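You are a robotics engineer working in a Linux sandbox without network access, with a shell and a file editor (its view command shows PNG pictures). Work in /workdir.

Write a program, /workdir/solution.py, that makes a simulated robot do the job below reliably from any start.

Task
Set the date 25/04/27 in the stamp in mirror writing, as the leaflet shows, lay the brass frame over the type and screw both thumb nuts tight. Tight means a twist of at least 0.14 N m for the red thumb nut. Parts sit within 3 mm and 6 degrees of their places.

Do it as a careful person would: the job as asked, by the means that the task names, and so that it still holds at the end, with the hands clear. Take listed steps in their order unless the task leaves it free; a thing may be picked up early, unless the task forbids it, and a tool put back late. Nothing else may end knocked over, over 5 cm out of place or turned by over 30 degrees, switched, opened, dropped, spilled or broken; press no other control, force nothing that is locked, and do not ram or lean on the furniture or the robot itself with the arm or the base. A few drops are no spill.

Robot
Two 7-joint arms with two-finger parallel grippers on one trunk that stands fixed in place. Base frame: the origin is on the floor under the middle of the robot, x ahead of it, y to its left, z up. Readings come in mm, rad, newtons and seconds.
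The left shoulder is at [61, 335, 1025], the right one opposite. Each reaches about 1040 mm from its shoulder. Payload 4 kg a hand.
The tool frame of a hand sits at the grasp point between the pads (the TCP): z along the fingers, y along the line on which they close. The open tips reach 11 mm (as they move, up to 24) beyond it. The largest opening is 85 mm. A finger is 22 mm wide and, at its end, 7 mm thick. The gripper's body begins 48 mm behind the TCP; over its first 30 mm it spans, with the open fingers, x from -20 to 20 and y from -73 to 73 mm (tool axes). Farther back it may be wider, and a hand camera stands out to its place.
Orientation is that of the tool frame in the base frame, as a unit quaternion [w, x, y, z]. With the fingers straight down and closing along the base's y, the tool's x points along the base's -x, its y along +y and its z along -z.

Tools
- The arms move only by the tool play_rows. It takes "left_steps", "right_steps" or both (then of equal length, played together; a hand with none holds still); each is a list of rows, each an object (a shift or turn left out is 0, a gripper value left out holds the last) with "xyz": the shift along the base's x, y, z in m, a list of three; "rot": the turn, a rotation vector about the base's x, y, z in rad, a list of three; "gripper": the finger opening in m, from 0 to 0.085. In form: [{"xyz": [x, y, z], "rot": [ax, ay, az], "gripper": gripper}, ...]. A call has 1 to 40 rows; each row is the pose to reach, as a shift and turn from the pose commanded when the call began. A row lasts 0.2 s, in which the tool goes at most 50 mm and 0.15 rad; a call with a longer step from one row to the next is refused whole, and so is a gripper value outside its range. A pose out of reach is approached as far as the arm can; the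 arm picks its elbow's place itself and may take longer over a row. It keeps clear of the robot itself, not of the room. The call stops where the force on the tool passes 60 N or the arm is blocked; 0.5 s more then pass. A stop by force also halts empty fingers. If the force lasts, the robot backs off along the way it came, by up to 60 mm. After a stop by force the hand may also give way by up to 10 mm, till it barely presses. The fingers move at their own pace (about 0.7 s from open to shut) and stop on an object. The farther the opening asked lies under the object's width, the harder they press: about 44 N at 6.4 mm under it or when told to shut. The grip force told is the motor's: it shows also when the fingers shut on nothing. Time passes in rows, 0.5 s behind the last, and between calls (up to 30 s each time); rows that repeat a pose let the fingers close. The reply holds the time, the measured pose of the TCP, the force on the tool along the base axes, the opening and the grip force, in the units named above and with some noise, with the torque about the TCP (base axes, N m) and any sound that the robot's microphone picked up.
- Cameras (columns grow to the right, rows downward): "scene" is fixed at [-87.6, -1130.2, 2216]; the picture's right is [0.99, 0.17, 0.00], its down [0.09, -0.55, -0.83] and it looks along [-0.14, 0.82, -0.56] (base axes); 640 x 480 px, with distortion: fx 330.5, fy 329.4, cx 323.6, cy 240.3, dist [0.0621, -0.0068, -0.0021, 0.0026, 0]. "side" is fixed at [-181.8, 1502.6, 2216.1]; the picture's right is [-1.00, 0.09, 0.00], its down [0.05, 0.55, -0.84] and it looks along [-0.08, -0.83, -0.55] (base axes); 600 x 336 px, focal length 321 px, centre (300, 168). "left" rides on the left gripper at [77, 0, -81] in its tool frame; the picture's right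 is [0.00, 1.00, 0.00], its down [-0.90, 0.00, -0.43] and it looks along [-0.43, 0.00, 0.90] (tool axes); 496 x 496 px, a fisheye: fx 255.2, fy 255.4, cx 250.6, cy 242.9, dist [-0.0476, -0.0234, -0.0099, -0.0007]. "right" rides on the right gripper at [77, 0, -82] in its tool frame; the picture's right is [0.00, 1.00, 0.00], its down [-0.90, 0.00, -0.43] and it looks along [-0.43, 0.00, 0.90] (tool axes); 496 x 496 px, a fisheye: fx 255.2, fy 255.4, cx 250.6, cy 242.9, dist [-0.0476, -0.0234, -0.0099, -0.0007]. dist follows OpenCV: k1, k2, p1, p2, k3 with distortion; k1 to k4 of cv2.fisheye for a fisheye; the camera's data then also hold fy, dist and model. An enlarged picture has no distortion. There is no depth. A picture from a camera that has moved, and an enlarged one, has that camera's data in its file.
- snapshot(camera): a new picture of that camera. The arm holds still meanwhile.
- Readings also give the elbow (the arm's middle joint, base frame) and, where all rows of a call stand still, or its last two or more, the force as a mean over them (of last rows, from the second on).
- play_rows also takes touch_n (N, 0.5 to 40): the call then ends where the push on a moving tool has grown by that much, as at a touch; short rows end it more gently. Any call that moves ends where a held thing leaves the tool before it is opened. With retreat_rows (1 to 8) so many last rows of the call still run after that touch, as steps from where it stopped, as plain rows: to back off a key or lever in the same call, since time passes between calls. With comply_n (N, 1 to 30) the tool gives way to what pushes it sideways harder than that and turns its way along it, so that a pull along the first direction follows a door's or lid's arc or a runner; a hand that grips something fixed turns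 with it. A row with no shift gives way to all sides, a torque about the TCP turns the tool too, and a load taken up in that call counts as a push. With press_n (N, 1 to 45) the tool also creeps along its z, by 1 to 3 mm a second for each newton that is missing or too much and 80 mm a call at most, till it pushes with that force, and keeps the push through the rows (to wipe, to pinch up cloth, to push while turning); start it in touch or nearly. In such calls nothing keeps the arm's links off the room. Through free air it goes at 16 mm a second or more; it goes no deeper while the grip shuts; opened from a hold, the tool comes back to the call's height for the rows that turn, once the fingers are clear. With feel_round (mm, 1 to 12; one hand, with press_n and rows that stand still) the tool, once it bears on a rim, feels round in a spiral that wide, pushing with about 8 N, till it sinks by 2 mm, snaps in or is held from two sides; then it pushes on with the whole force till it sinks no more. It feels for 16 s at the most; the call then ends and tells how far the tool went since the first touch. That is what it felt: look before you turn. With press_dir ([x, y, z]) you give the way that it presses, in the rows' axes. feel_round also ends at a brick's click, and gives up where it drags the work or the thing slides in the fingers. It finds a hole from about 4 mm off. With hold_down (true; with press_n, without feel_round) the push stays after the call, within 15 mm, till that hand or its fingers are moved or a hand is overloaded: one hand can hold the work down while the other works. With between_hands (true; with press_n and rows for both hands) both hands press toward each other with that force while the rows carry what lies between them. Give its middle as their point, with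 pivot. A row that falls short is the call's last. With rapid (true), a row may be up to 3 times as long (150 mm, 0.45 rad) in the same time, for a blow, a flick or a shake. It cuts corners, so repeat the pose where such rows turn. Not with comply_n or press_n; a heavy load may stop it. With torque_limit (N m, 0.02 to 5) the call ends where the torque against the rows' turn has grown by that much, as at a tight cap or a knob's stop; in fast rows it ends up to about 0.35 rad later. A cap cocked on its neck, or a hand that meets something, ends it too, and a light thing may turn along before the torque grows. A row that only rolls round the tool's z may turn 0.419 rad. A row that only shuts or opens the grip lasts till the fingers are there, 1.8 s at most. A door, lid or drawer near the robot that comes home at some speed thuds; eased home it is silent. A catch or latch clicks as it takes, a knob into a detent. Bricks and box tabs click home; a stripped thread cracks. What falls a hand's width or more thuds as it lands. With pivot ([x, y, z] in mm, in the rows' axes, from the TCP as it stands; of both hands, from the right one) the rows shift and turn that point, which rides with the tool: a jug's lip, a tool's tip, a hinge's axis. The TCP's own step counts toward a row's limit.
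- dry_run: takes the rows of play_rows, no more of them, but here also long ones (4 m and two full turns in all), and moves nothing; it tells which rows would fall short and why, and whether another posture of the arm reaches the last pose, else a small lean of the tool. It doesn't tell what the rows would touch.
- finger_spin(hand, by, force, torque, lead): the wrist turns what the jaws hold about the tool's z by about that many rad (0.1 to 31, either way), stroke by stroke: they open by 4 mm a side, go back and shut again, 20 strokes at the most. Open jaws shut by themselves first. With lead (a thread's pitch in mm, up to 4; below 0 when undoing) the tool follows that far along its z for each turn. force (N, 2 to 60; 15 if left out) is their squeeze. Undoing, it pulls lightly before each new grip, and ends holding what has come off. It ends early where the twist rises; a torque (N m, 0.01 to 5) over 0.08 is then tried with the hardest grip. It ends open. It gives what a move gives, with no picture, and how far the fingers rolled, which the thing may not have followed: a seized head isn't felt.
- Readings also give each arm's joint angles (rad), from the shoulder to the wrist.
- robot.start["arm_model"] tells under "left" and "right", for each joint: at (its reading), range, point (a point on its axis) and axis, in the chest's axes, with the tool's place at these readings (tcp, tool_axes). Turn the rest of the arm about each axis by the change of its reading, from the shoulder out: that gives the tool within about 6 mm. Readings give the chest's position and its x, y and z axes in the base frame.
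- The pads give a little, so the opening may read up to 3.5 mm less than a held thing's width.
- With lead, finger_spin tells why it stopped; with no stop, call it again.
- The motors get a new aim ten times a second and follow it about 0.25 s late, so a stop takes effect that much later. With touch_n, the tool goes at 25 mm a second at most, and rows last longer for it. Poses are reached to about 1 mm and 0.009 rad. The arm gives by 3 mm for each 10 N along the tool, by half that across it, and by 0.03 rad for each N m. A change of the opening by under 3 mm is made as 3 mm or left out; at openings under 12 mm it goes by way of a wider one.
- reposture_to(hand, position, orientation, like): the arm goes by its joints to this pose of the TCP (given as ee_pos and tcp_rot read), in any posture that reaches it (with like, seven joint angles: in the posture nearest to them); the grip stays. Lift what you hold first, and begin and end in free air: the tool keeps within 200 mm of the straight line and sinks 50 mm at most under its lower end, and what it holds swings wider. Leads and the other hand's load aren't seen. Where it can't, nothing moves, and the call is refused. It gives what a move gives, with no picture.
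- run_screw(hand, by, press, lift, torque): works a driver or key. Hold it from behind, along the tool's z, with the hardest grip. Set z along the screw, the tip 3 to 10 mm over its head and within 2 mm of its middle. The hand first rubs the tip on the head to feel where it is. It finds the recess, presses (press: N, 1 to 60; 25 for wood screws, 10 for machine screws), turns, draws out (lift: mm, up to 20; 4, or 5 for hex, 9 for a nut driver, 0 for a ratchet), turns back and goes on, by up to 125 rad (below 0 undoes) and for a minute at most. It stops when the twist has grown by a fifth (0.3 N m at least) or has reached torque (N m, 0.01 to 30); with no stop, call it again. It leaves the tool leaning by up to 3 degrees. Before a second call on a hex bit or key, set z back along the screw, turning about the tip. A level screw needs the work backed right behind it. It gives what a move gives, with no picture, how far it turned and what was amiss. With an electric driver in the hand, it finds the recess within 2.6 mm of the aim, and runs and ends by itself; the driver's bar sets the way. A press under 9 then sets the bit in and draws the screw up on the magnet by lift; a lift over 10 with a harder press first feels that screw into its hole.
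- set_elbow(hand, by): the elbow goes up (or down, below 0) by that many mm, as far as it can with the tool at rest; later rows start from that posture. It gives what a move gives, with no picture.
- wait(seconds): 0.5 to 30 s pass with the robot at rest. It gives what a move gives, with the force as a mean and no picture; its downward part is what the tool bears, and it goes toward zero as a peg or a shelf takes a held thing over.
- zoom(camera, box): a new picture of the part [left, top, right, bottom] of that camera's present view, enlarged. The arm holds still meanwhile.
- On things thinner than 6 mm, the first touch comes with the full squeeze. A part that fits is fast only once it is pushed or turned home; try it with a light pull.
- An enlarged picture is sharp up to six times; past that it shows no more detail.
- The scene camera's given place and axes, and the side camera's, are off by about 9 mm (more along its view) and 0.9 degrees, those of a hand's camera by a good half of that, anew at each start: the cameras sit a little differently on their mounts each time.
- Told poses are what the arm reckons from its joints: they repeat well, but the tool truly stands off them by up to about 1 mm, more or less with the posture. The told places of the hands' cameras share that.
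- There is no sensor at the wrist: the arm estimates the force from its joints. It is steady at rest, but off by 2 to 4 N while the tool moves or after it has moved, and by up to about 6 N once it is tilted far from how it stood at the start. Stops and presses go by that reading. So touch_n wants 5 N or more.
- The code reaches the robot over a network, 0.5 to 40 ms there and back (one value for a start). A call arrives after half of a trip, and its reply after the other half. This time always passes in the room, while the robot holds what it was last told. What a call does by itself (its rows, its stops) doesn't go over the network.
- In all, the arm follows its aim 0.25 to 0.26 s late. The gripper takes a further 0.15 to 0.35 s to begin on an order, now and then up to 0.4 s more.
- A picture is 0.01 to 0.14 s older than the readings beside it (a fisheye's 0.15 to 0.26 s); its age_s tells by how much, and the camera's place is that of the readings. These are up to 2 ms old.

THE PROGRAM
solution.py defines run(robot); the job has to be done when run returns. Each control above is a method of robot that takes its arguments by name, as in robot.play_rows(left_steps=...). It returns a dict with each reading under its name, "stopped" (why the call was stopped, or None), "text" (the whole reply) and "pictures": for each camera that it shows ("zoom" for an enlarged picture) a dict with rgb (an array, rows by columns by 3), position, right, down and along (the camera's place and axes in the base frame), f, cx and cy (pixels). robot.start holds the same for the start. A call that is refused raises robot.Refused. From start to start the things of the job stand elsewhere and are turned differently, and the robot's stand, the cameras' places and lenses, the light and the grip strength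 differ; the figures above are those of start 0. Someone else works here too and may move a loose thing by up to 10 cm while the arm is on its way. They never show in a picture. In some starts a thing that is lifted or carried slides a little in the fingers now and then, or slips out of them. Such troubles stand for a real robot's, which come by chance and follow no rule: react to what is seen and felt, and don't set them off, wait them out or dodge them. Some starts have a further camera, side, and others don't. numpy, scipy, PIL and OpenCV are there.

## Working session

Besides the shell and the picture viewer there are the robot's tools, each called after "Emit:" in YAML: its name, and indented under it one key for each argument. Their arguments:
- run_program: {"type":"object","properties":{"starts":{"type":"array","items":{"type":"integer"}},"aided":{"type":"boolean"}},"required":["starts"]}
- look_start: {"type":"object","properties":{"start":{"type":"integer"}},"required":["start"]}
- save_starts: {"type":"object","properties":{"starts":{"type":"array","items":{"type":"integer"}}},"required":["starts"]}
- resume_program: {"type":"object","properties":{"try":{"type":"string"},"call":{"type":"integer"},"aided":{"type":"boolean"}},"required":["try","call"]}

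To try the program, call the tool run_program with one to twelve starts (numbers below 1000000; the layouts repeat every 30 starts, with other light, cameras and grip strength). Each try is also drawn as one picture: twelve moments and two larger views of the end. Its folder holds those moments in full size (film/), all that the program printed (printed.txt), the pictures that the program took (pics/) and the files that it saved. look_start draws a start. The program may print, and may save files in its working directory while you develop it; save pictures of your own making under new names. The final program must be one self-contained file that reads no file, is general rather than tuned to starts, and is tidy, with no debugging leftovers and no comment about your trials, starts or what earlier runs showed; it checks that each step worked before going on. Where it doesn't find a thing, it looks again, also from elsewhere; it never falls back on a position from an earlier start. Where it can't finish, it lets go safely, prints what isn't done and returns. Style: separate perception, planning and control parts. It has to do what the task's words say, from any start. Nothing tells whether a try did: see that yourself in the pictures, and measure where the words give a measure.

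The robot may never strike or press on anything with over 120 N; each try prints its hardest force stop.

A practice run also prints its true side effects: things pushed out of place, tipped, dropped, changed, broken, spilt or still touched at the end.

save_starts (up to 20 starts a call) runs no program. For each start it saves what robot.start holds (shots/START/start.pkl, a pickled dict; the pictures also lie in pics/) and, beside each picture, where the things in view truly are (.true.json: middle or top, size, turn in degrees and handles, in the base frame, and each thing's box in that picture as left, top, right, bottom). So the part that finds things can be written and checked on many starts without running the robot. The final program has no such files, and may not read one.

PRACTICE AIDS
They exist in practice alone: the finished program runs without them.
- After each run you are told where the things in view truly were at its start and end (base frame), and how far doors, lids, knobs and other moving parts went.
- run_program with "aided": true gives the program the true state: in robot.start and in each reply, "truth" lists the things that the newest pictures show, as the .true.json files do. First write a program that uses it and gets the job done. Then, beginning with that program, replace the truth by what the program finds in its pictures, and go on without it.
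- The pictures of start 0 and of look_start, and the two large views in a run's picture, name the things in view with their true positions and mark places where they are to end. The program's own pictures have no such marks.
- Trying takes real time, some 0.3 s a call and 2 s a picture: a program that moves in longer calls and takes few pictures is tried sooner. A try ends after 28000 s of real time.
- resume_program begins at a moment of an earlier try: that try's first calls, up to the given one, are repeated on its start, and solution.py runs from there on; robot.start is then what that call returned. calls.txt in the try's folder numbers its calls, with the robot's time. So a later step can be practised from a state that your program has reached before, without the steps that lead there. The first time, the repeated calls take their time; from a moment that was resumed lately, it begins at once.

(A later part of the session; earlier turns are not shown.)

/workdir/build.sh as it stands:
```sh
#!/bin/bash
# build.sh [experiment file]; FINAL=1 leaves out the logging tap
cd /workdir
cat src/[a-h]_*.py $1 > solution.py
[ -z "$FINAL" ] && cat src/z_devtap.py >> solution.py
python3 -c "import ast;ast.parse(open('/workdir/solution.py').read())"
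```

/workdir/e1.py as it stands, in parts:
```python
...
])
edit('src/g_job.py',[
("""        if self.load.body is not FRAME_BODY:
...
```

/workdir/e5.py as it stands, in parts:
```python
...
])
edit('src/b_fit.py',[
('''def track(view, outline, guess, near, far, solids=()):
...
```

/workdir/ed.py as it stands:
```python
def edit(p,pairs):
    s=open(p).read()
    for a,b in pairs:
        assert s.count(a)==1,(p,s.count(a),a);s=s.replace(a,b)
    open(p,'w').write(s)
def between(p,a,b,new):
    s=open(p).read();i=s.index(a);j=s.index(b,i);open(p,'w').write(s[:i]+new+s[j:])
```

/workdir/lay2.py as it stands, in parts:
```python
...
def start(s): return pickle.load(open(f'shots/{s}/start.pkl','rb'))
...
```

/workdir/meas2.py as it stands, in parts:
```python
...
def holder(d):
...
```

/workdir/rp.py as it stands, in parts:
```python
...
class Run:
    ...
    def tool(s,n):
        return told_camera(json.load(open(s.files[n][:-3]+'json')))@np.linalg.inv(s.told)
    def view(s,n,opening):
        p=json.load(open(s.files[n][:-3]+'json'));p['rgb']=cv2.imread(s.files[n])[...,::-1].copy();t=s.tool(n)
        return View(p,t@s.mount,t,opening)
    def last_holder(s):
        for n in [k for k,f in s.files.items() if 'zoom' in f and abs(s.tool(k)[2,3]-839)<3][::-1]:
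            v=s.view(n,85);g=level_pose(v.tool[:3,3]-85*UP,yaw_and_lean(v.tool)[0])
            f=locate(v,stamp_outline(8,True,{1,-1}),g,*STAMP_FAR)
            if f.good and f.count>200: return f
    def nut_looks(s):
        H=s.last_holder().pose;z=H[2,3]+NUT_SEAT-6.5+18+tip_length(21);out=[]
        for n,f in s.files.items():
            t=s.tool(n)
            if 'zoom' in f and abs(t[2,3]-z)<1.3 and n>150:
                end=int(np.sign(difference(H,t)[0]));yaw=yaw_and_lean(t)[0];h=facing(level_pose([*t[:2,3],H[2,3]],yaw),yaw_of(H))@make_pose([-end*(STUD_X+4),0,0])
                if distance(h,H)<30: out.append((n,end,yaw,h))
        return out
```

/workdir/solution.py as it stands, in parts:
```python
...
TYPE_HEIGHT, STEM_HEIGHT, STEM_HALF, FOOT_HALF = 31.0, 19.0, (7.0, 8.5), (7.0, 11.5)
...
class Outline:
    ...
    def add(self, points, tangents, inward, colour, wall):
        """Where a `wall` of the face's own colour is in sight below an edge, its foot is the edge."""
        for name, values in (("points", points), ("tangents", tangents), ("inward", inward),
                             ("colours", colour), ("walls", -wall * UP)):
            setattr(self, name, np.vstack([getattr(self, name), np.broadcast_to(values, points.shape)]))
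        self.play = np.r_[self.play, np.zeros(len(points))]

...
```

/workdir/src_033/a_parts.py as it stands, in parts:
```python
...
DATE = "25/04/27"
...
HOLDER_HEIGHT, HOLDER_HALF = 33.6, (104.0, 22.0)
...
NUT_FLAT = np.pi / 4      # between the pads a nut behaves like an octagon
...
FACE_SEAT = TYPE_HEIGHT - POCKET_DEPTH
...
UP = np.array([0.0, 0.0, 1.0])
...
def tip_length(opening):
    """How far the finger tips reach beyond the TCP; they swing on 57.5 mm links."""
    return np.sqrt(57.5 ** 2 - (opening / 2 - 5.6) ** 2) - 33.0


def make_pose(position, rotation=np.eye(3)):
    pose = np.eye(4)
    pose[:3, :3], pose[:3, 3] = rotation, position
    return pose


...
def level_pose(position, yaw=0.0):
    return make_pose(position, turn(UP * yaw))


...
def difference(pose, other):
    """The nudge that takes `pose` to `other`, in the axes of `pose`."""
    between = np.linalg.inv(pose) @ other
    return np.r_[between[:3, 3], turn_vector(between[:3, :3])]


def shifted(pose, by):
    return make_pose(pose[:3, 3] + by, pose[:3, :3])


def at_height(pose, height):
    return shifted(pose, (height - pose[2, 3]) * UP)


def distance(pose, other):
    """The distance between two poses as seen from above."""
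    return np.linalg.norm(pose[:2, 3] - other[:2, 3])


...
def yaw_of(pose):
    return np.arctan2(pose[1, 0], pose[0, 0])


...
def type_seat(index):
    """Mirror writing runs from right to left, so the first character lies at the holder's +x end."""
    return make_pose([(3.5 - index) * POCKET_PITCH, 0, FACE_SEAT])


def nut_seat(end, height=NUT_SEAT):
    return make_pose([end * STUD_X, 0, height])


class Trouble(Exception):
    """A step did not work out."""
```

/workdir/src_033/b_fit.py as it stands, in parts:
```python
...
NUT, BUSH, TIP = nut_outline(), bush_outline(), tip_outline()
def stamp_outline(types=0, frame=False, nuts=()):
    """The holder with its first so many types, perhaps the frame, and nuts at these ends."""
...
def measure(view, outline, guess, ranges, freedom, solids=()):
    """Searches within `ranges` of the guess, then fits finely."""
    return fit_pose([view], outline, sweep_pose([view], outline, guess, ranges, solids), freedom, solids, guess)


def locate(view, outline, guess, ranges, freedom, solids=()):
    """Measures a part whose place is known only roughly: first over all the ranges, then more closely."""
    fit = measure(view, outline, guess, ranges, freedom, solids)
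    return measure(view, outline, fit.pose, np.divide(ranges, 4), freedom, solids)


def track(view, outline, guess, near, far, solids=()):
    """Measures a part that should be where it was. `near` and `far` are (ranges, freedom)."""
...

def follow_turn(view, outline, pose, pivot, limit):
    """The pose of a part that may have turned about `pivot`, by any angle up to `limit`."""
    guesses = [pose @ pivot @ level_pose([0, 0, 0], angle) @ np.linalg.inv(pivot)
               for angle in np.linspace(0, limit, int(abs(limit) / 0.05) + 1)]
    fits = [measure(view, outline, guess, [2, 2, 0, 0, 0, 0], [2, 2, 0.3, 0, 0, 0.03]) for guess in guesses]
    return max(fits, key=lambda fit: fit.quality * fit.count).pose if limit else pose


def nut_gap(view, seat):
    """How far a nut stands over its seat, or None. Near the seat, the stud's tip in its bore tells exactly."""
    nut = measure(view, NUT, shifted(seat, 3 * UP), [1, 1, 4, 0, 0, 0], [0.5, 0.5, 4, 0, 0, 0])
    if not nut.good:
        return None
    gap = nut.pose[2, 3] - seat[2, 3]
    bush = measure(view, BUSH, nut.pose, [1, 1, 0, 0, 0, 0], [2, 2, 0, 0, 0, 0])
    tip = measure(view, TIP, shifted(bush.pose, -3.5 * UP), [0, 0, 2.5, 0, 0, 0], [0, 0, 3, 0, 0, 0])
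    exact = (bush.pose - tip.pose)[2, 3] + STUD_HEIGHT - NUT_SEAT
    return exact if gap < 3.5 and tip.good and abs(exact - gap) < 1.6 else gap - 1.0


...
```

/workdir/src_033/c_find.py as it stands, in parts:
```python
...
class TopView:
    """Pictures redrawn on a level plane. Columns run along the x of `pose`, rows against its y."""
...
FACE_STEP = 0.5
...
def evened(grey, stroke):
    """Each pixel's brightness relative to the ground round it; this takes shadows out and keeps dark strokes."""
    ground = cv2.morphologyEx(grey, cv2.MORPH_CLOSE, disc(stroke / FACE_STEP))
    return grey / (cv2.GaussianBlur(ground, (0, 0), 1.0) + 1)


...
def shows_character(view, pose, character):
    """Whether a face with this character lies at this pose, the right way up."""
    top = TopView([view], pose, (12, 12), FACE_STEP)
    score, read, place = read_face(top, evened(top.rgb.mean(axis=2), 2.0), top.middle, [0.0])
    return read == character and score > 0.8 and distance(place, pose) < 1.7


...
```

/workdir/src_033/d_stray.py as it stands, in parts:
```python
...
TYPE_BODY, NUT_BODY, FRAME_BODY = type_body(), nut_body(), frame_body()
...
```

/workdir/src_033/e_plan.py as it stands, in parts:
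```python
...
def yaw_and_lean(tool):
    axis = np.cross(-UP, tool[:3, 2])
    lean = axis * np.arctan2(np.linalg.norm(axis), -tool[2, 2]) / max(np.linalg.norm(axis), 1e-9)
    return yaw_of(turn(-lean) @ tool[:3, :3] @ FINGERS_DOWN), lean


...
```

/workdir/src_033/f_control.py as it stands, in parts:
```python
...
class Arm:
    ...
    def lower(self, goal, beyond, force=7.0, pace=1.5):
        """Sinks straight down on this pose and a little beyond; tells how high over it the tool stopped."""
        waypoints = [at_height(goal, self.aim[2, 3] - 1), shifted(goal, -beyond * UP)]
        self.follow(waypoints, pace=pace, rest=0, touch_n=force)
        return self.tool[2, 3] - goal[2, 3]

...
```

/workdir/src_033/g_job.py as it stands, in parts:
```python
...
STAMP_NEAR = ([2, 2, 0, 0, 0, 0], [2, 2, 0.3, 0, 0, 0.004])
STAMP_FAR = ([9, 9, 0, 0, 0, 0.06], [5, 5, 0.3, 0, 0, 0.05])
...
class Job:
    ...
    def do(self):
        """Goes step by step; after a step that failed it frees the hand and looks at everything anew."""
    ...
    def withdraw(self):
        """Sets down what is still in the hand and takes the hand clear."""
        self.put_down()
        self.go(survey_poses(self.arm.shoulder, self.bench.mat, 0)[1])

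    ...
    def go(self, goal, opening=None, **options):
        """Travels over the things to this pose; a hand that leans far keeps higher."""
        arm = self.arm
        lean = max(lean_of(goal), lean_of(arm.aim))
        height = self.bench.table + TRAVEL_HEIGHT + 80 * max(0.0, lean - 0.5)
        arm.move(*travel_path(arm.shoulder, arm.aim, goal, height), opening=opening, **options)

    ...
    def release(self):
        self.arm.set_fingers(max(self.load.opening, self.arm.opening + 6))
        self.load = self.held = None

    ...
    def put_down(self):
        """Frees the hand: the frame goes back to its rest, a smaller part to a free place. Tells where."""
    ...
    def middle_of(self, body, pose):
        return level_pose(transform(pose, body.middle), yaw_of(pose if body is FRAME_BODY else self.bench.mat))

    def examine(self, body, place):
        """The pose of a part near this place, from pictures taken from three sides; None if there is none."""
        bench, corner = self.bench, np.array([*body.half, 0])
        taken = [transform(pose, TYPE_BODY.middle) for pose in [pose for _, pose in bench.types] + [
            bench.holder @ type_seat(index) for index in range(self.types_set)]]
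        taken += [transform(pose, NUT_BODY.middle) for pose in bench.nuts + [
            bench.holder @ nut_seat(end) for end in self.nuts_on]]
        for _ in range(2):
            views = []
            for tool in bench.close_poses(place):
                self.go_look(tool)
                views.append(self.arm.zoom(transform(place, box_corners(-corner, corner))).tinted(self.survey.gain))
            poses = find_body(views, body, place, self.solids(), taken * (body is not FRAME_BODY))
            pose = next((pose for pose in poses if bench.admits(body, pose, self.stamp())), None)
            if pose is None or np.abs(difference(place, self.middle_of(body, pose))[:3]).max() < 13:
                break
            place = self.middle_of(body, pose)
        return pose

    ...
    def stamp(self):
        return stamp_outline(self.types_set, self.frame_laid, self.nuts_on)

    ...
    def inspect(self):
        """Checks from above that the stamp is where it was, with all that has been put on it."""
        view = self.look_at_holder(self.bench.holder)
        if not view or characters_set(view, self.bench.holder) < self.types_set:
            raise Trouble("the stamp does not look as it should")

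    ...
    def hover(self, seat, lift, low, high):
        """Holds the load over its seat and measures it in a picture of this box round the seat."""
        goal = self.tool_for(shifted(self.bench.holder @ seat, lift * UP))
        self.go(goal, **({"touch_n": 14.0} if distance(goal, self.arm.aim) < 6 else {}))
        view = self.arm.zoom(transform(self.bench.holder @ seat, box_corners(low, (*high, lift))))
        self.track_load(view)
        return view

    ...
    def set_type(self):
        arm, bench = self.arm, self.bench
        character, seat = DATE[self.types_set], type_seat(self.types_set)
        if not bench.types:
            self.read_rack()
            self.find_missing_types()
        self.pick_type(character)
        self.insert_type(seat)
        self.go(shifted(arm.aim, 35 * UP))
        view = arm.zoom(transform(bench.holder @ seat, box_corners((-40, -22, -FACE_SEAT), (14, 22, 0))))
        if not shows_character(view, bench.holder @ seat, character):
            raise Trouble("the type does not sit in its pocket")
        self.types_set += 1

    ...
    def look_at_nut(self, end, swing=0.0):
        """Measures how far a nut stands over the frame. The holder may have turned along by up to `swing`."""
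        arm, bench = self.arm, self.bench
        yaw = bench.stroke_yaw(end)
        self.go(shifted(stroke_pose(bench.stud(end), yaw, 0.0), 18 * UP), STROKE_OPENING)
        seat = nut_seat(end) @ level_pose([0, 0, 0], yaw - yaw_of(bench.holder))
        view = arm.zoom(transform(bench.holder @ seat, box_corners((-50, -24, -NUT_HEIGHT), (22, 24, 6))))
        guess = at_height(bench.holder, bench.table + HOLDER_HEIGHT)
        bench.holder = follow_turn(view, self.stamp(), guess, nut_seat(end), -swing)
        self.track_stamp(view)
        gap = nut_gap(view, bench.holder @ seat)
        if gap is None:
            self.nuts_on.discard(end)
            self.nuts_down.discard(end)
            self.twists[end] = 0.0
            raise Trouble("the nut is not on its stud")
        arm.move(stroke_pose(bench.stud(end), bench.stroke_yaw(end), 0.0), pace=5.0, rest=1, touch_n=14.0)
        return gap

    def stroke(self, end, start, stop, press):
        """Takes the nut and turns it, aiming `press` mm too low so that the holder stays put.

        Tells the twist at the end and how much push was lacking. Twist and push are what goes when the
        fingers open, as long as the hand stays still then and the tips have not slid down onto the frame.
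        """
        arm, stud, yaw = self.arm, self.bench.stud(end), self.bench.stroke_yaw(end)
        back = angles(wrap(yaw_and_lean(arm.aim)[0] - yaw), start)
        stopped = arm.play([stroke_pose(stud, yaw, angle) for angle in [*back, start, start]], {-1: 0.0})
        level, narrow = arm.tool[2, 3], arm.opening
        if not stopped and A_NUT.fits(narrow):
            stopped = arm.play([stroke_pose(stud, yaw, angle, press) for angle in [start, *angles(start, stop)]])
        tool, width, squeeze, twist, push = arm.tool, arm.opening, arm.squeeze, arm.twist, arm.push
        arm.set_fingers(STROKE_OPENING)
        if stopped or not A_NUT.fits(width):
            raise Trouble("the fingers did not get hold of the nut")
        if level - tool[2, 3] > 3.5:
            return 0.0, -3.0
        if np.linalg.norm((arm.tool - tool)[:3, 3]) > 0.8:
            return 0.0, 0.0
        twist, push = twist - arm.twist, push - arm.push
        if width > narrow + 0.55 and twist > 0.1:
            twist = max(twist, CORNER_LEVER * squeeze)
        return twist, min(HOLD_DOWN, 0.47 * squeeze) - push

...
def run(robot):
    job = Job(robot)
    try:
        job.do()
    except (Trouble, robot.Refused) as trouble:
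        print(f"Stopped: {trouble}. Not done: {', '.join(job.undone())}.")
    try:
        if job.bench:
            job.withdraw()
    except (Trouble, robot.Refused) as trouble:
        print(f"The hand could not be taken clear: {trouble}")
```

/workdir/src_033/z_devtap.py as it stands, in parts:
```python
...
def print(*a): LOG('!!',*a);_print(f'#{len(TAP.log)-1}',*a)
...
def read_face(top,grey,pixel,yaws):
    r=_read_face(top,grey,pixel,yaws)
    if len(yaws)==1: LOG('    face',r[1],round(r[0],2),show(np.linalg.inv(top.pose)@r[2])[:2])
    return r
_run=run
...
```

View /workdir/pics/m.png

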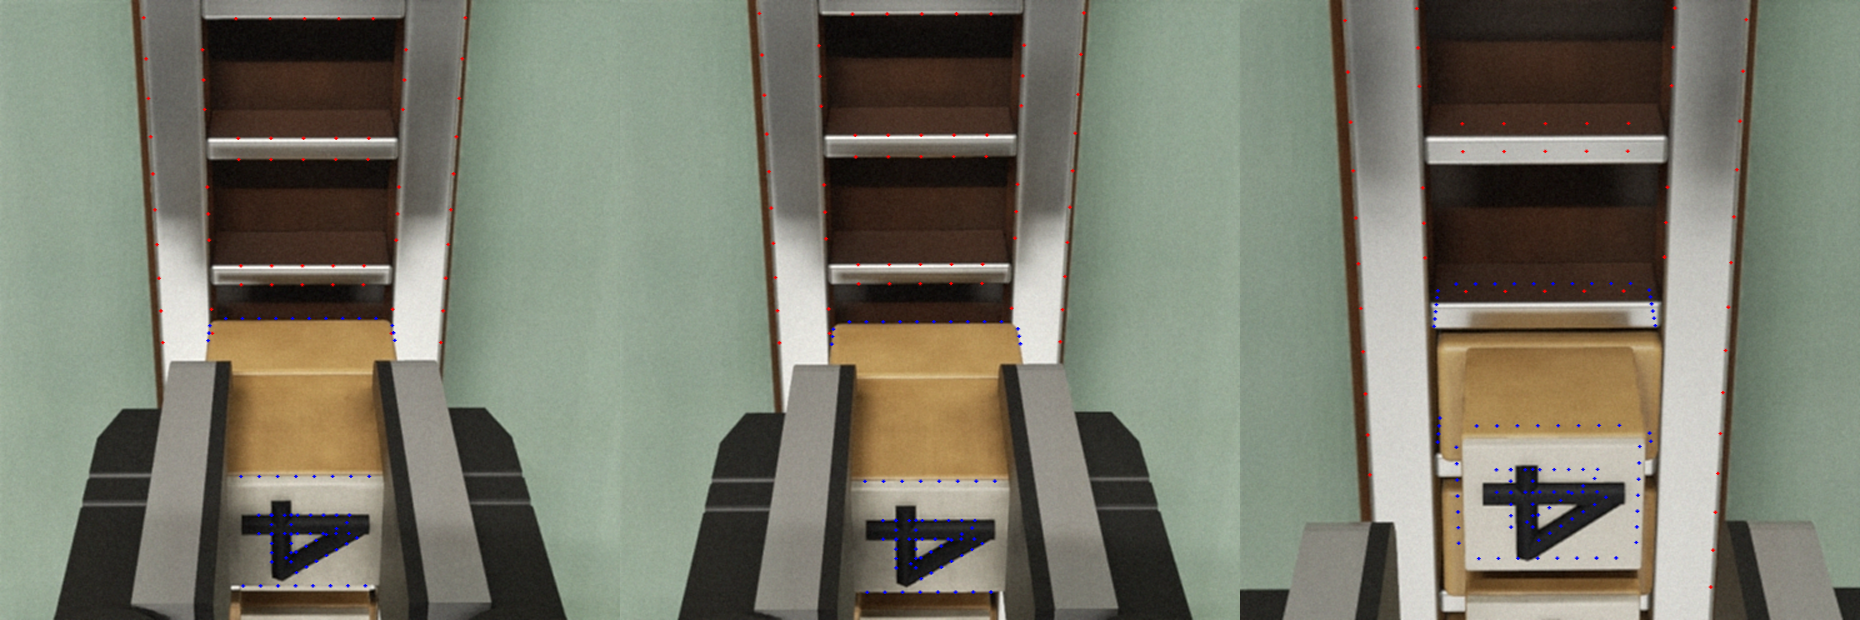

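```bash
cd /workdir; python3 - <<'E'
from ed import *
between('src/b_fit.py','def follow_turn','def nut_gap','''def follow_nut(view, outline, holder, seat, swing):
    """The pose of a holder that may have gone along with the nut at this seat, and turned by up to `swing`."""
    nut = locate(view, NUT, holder @ seat, [8, 8, 0, 0, 0, 0], [5, 5, 0, 0, 0, 0])
    pivot = nut.pose if nut.good else holder @ seat
    guesses = [pivot @ level_pose([0, 0, 0], angle) @ np.linalg.inv(seat)
               for angle in np.linspace(0, swing, int(abs(swing) / 0.05) + 1)]
    fits = [measure(view, outline, guess, [1.5, 1.5, 0, 0, 0, 0], [2, 2, 0.3, 0, 0, 0.03]) for guess in guesses]
    return max(fits, key=lambda fit: fit.quality * fit.count).pose


''')
edit('src/b_fit.py',[('[1, 1, 4, 0, 0, 0], [0.5, 0.5, 4, 0, 0, 0])','[1, 2.5, 4, 0, 0, 0], [0.5, 1.5, 4, 0, 0, 0])')])
edit('src/g_job.py',[
('''        guess = at_height(bench.holder, bench.table + HOLDER_HEIGHT)
        bench.holder = follow_turn(view, self.stamp(), guess, nut_seat(end), -swing)
''','''        bench.holder = at_height(bench.holder, bench.table + HOLDER_HEIGHT)
        if end in self.nuts_down:
            bench.holder = follow_nut(view, self.stamp(), bench.holder, nut_seat(end), -swing)
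'''),
('''            self.nuts_on.discard(end)
            self.nuts_down.discard(end)
            self.twists[end] = 0.0
            raise Trouble("the nut is not on its stud")
''','''            self.check_stud(end)
            raise Trouble("the nut does not show on its stud as it should")
'''),
('''    def stroke(self, end, start, stop, press):''','''    def check_stud(self, end):
        """Looks at a stud from three sides; only if its nut is not there either does that count as lost."""
        self.inspect()
        seat = self.bench.holder @ nut_seat(end)
        nut = self.examine(NUT_BODY, self.middle_of(NUT_BODY, seat), stray=False)
        if nut is None or distance(nut, seat) > 4:
            self.nuts_on.discard(end)
            self.nuts_down.discard(end)
            self.twists[end] = 0.0

    def stroke(self, end, start, stop, press):'''),
('''    def examine(self, body, place):
        """The pose of a part near this place, from pictures taken from three sides; None if there is none."""
''','''    def examine(self, body, place, stray=True):
        """The pose of a part near this place, seen from three sides, or None. A stray is none of the known parts."""
'''),
('taken * (body is not FRAME_BODY))','taken * (stray and body is not FRAME_BODY))'),
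('''        """Sets down what is still in the hand and takes the hand clear."""
        self.put_down()
''','''        """Sets down what is still in the hand, if need be right where it is, and takes the hand clear."""
        try:
            self.put_down()
        except (Trouble, self.robot.Refused):
            self.arm.lower(at_height(self.arm.aim, self.bench.table + tip_length(0.0)), 0.0, pace=2.5)
            self.release()
'''),
('''        if not shows_character(view, bench.holder @ seat, character):
            raise Trouble("the type does not sit in its pocket")
''','''        pushed = measure(view, stamp_outline(self.types_set + 1), bench.holder, *STAMP_NEAR)
        if not shows_character(view, (pushed.pose if pushed.good else bench.holder) @ seat, character):
            raise Trouble("the type does not sit in its pocket")
'''),
])
E
awk 'length>120' src/[a-g]_*.py
cat > t59.py <<'E'
from rp import *
rng=np.random.default_rng(int(sys.argv[1]));ol=stamp_outline(8,True,{1,-1})
for r in sorted(glob.glob('runs/03[36]_*'))[int(sys.argv[1])::2]:
    R=Run(r[5:]);o=[];bad=[];L=R.nut_looks();prev=None
    first=next(i for i in range(1,len(L)) if L[i][1]==L[i-1][1] and L[i][0]-L[i-1][0]<=4)
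    for i,(n,end,yaw,h) in enumerate(L):
        v=R.view(n,27);seat=nut_seat(end)@level_pose([0,0,0],yaw-yaw_of(h));res=[]
        for k in range(2 if i>=first else 1):
            g=h@make_pose([*(k*rng.uniform(-4.5,4.5,2)),0])
            if i>=first: g=follow_nut(v,ol,g,nut_seat(end),-NUT_FLAT*((i-first)%2))
            f=track(v,ol,g,STAMP_NEAR,STAMP_FAR);nut=measure(v,NUT,shifted(f.pose@seat,3*UP),[1,2.5,4,0,0,0],[.5,1.5,4,0,0,0])
            res.append(f.pose);o.append([f.quality,nut.quality,*np.abs(difference(f.pose@seat,nut.pose)[:2]),*np.abs(difference(h@nut_seat(end),f.pose@nut_seat(end))[[0,1,5]]),np.abs(difference(res[0],f.pose)[:2]).max()])
            if not(f.good and nut.good): bad.append((n,k))
    o=np.array(o);print(r[9:],len(L),first,'minq',o[:,:2].min(0),'nutoff',o[:,2:4].max(0),'moved',o[:,4:7].max(0),'dis',o[:,7].max().round(2),bad,flush=True)
E
export OMP_NUM_THREADS=1; (python3 t59.py 0 > o0.txt 2>&1 &  python3 t59.py 1 > o1.txt 2>&1; wait); cat o0.txt o1.txt
```

```text
start100 21 5 minq [0.99 0.77] nutoff [0.48 0.7 ] moved [0.76 2.77 0.02] dis 0.3 []
start102 30 6 minq [0.95 0.79] nutoff [0.73 0.77] moved [1.65 3.23 0.02] dis 0.09 []
start104 28 6 minq [0.92 0.71] nutoff [0.78 0.85] moved [0.83 4.69 0.03] dis 0.15 []
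start106 24 6 minq [0.97 0.79] nutoff [0.2  0.93] moved [0.91 2.38 0.03] dis 0.16 []
start108 29 6 minq [1.   0.73] nutoff [0.21 0.85] moved [1.11 2.58 0.03] dis 0.38 []
Traceback (most recent call last):
  File "/workdir/t59.py", line 5, in <module>
    first=next(i for i in range(1,len(L)) if L[i][1]==L[i-1][1] and L[i][0]-L[i-1][0]<=4)
StopIteration
start101 20 6 minq [0.88 0.74] nutoff [0.42 1.02] moved [2.34 3.56 0.03] dis 0.24 []
start103 28 5 minq [0.97 0.79] nutoff [0.53 0.96] moved [0.89 4.8  0.03] dis 0.19 []
start105 30 6 minq [0.95 0.73] nutoff [0.87 0.73] moved [1.68 2.09 0.05] dis 0.15 []
start107 28 6 minq [0.95 0.74] nutoff [0.49 0.78] moved [1.99 3.33 0.02] dis 0.21 []
start109 24 6 minq [1.   0.74] nutoff [0.83 1.25] moved [1.2  3.05 0.02] dis 0.14 []
start111 28 6 minq [0.92 0.71] nutoff [0.96 0.72] moved [1.1  2.05 0.09] dis 0.1 []
start113 23 5 minq [0.89 0.74] nutoff [0.37 0.93] moved [1.71 1.46 0.04] dis 0.55 []
start115 21 3 minq [0.95 0.74] nutoff [0.68 0.82] moved [1.6  5.51 0.03] dis 0.16 []
start117 34 6 minq [0.96 0.71] nutoff [0.37 1.32] moved [1.33 2.08 0.03] dis 0.14 []
start119 22 6 minq [0.9 0.7] nutoff [0.61 0.7 ] moved [1.   3.85 0.02] dis 0.12 []
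start121 28 6 minq [0.78 0.18] nutoff [0.81 0.86] moved [1.75 7.01 0.03] dis 6.58 [(487, 1)]
start123 26 6 minq [0.92 0.74] nutoff [0.33 0.7 ] moved [1.61 1.63 0.01] dis 0.08 []
```

```bash
cd /workdir; python3 - <<'E'
from ed import *
edit('src/b_fit.py',[('[8, 8, 0, 0, 0, 0], [5, 5, 0, 0, 0, 0]','[8, 13, 0, 0, 0, 0], [5, 5, 0, 0, 0, 0]')])
edit('rp.py',[("if f.good and f.count>200: return f","if f.good and f.count>200 and abs(f.pose[2,3]-753.6)<2: return f\n            g[2,3]=753.6;f=locate(v,stamp_outline(8,True,{1,-1}),g,*STAMP_FAR)\n            if f.good and f.count>200: return f"),("abs(t[2,3]-z)<1.3","abs(t[2,3]-z)<2.5"),("abs(s.tool(k)[2,3]-839)<3","abs(s.tool(k)[2,3]-839)<4")])
E
cat > t60.py <<'E'
from rp import *
for r in sorted(glob.glob('runs/03[36]_*')):
    R=Run(r[5:]);o=[];Hl=R.last_holder().pose
    for n in R.files:
        t=R.tool(n)
        if 'zoom' not in R.files[n] or n>260 or abs(t[2,3]-(Hl[2,3]+FACE_SEAT-15.5+tip_length(17)+35))>3: continue
        v=R.view(n,26);yaw=yaw_and_lean(t)[0];face=level_pose([*t[:2,3],Hl[2,3]+FACE_SEAT],yaw)@make_pose([2.5,0,0])
        def rd(pose):
            top=TopView([v],pose,(12,12),FACE_STEP);s,c,p=read_face(top,evened(top.rgb.mean(axis=2),2.0),top.middle,[0.0]);return s,c,distance(p,pose)
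        s,c,d=rd(face);k=len(o)
        if k>7 or s<.8 or c!=DATE[k]: continue
        H=face@np.linalg.inv(type_seat(k));f=measure(v,stamp_outline(k+1),H,*STAMP_NEAR);s2,c2,d2=rd(f.pose@type_seat(k));o.append(f'{d:.1f}>{d2:.1f}({f.quality:.2f})')
    print(r[9:],' '.join(o),flush=True)
E
export OMP_NUM_THREADS=1; (python3 t59.py 0 > o0.txt 2>&1 &  python3 t60.py > o1.txt 2>&1; wait); tail -7 o0.txt; cat o1.txt
```

```text
start110 28 6 minq [0.95 0.74] nutoff [0.64 0.83] moved [1.29 4.67 0.02] dis 0.07 []
start112 24 6 minq [0.98 0.74] nutoff [0.71 0.75] moved [3.29 3.45 0.08] dis 0.14 []
start114 20 6 minq [0.98 0.74] nutoff [0.7  0.68] moved [0.8  1.51 0.01] dis 0.21 []
start116 28 6 minq [0.93 0.73] nutoff [0.73 0.98] moved [2.02 2.57 0.03] dis 0.44 []
start118 28 6 minq [0.95 0.8 ] nutoff [0.35 0.94] moved [1.18 5.14 0.03] dis 2.23 []
start120 20 6 minq [0.95 0.76] nutoff [0.54 0.99] moved [1.38 3.2  0.02] dis 0.09 []
start122 28 6 minq [0.91 0.73] nutoff [0.71 0.78] moved [1.86 2.29 0.01] dis 0.13 []
start100 0.0>0.0(1.00) 0.5>0.0(0.98) 0.0>0.0(1.00) 0.0>0.7(0.98) 0.5>0.0(1.00) 0.5>0.5(0.98) 0.0>0.0(1.00) 0.0>0.0(0.99)
start101 0.7>0.5(1.00) 1.1>0.5(1.00) 0.5>0.5(1.00) 1.4>0.5(1.00) 0.0>0.5(0.98) 1.5>0.7(1.00) 1.1>0.5(1.00) 0.5>0.5(1.00)
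start102 0.7>0.5(1.00) 0.5>0.5(1.00) 0.7>0.5(1.00) 1.0>0.7(1.00) 0.5>0.0(1.00) 0.5>0.7(1.00) 0.7>0.5(0.98) 0.7>0.0(1.00)
start103 0.5>0.0(1.00) 0.7>0.7(1.00) 0.0>0.0(1.00) 0.5>0.5(1.00) 0.5>0.5(1.00) 1.1>0.5(1.00) 0.5>0.5(0.98) 0.5>0.0(1.00)
start104 1.6>0.7(1.00) 0.5>0.5(1.00) 0.5>0.5(1.00) 0.0>0.0(1.00) 1.8>0.7(1.00) 1.1>0.5(1.00) 0.0>0.5(1.00) 1.1>0.5(1.00)
start105 1.1>0.7(1.00) 0.7>0.0(1.00) 1.1>0.0(1.00) 1.1>0.7(1.00) 1.6>0.7(1.00) 1.0>0.0(1.00) 1.0>0.7(1.00) 1.6>0.5(0.90)
start106 0.7>0.5(0.96) 0.5>0.7(1.00) 0.7>0.5(0.92) 0.7>0.0(0.96) 0.0>0.0(1.00) 1.1>0.7(0.94) 0.0>0.0(0.87) 0.7>0.5(0.94)
start107 0.5>0.0(1.00) 0.5>0.5(0.98) 0.5>0.7(1.00) 0.5>0.5(1.00) 0.7>0.7(1.00) 0.7>0.0(1.00) 1.1>0.0(0.96) 0.7>0.0(1.00)
start108 0.5>0.5(0.94) 1.1>0.0(0.87) 0.0>0.5(0.84) 0.7>0.7(1.00) 0.5>0.5(1.00) 0.5>0.0(0.84) 0.5>0.5(1.00) 1.0>0.0(0.92)
start109 0.5>0.0(1.00) 1.1>0.5(1.00) 1.4>0.5(1.00) 0.5>0.0(1.00) 1.0>0.5(1.00) 0.7>0.0(0.94) 0.5>0.0(1.00) 0.7>0.5(1.00)
start110 1.1>0.5(1.00) 1.5>0.0(1.00) 1.1>0.5(1.00) 0.0>0.0(0.92) 0.7>0.5(0.90) 0.7>0.0(1.00) 1.1>0.5(0.92) 1.0>0.5(0.83)
start111 0.7>0.5(1.00) 0.7>0.0(1.00) 0.7>0.0(1.00) 0.5>0.5(1.00) 1.0>0.7(1.00) 0.5>0.7(1.00) 0.7>0.5(0.98) 0.7>0.5(0.90)
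start112 0.0>0.5(1.00)
start113 0.7>0.0(1.00) 0.0>0.5(0.93) 0.0>0.0(0.84) 0.5>0.5(0.98) 1.1>0.0(0.87) 0.7>0.0(0.98) 0.0>0.0(0.86) 0.5>0.7(0.90)
start114 1.1>0.5(1.00) 0.5>0.5(1.00) 1.0>0.7(1.00) 0.5>0.0(1.00) 0.5>0.5(0.98) 1.4>0.5(1.00) 0.5>0.7(1.00) 1.0>0.5(1.00)
start115 0.5>0.5(1.00) 0.0>0.7(0.98) 0.0>0.5(1.00) 1.0>0.7(0.98) 0.5>0.0(1.00) 1.1>0.5(1.00) 0.5>0.0(0.98) 0.0>0.0(0.99)
start116 0.7>0.7(1.00) 1.5>0.5(0.98) 1.1>0.5(0.98) 0.7>0.5(1.00) 0.5>0.7(0.94) 0.5>0.5(0.98) 0.7>0.7(1.00) 0.7>0.5(1.00)
start117 0.5>0.5(1.00) 0.5>0.7(1.00) 1.5>0.5(1.00) 0.5>0.7(1.00) 0.5>0.5(1.00) 0.5>0.5(1.00) 1.0>0.7(1.00) 0.0>0.0(1.00)
start118 1.5>0.0(0.98) 1.4>0.7(0.96) 0.0>0.0(0.98)
start119 1.4>0.7(1.00) 0.7>0.5(1.00) 1.1>0.0(1.00) 1.0>0.5(0.96) 1.1>0.7(1.00) 0.7>0.0(0.98) 0.5>0.7(1.00) 0.0>0.0(1.00)
start120 0.7>0.5(1.00) 1.5>0.0(1.00) 0.5>0.5(1.00) 0.5>0.5(1.00) 0.5>0.0(0.92) 1.0>0.5(0.98) 1.5>0.5(0.98) 0.0>0.5(0.89)
start121 1.1>0.7(1.00) 0.7>0.0(1.00) 0.5>0.0(1.00) 0.5>0.5(1.00) 0.5>0.0(1.00) 0.5>0.5(1.00) 1.0>0.5(1.00) 0.7>0.0(1.00)
start122 1.5>0.7(0.98) 0.7>0.5(0.98) 0.7>0.0(1.00) 0.5>0.5(0.96) 0.5>1.0(1.00) 1.1>0.5(0.98) 1.1>1.1(1.00) 1.0>0.5(0.91)
start123 0.7>0.5(1.00) 0.5>0.7(0.98) 0.0>0.5(1.00) 0.5>0.5(1.00) 1.0>0.7(1.00) 0.7>0.7(1.00) 1.1>0.5(1.00) 0.5>0.0(1.00)
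```

```bash
cd /workdir; python3 - <<'E'
from ed import *
edit('src/g_job.py',[('''        job.do()
''','''        job.do()
        print(f"Done: the date is set, and the nuts hold {job.twists[1]:.2f} and {job.twists[-1]:.2f} N m.")
''')])
E
cat > exp/nutmiss.py <<'E'

def RESUME(robot):
    global nut_gap
    T=robot.start['truth'];T=T['things'] if isinstance(T,dict) else T
    x=round([t for t in T if t['name']=='date stamp holder'][0]['centre'][0])
    mode={696:'false',720:'false',607:'absent',416:'absent',631:'giveup',746:'giveup2'}[x];print('mode',mode)
    if mode=='false':
        real=nut_gap;n=[0]
        def nut_gap(v,s):
            n[0]+=1
            return None if n[0] in (1,3,6,8,14,17,20) else real(v,s)
    if mode=='absent':
        real=Job.put_nut_on;done=set()
        def put(self,end):
            if end in done: return real(self,end)
            done.add(end);self.nuts_on.add(end)
        Job.put_nut_on=put
    if mode.startswith('giveup'):
        def fail(self,*a): raise Trouble('forced')
        Job.set_aside=fail
        def ins(self,seat):
            self.hover(seat, TYPE_HEIGHT + 6, (-50, -24, -FACE_SEAT), (14, 24))
            if mode=='giveup2': self.go(shifted(self.arm.aim,self.bench.holder[:3,0]*90))
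            raise Trouble('forced')
        Job.insert_type=ins
    _run(robot)
E
./build.sh; cat exp/nutmiss.py >> solution.py
```

```text
(no output)
```

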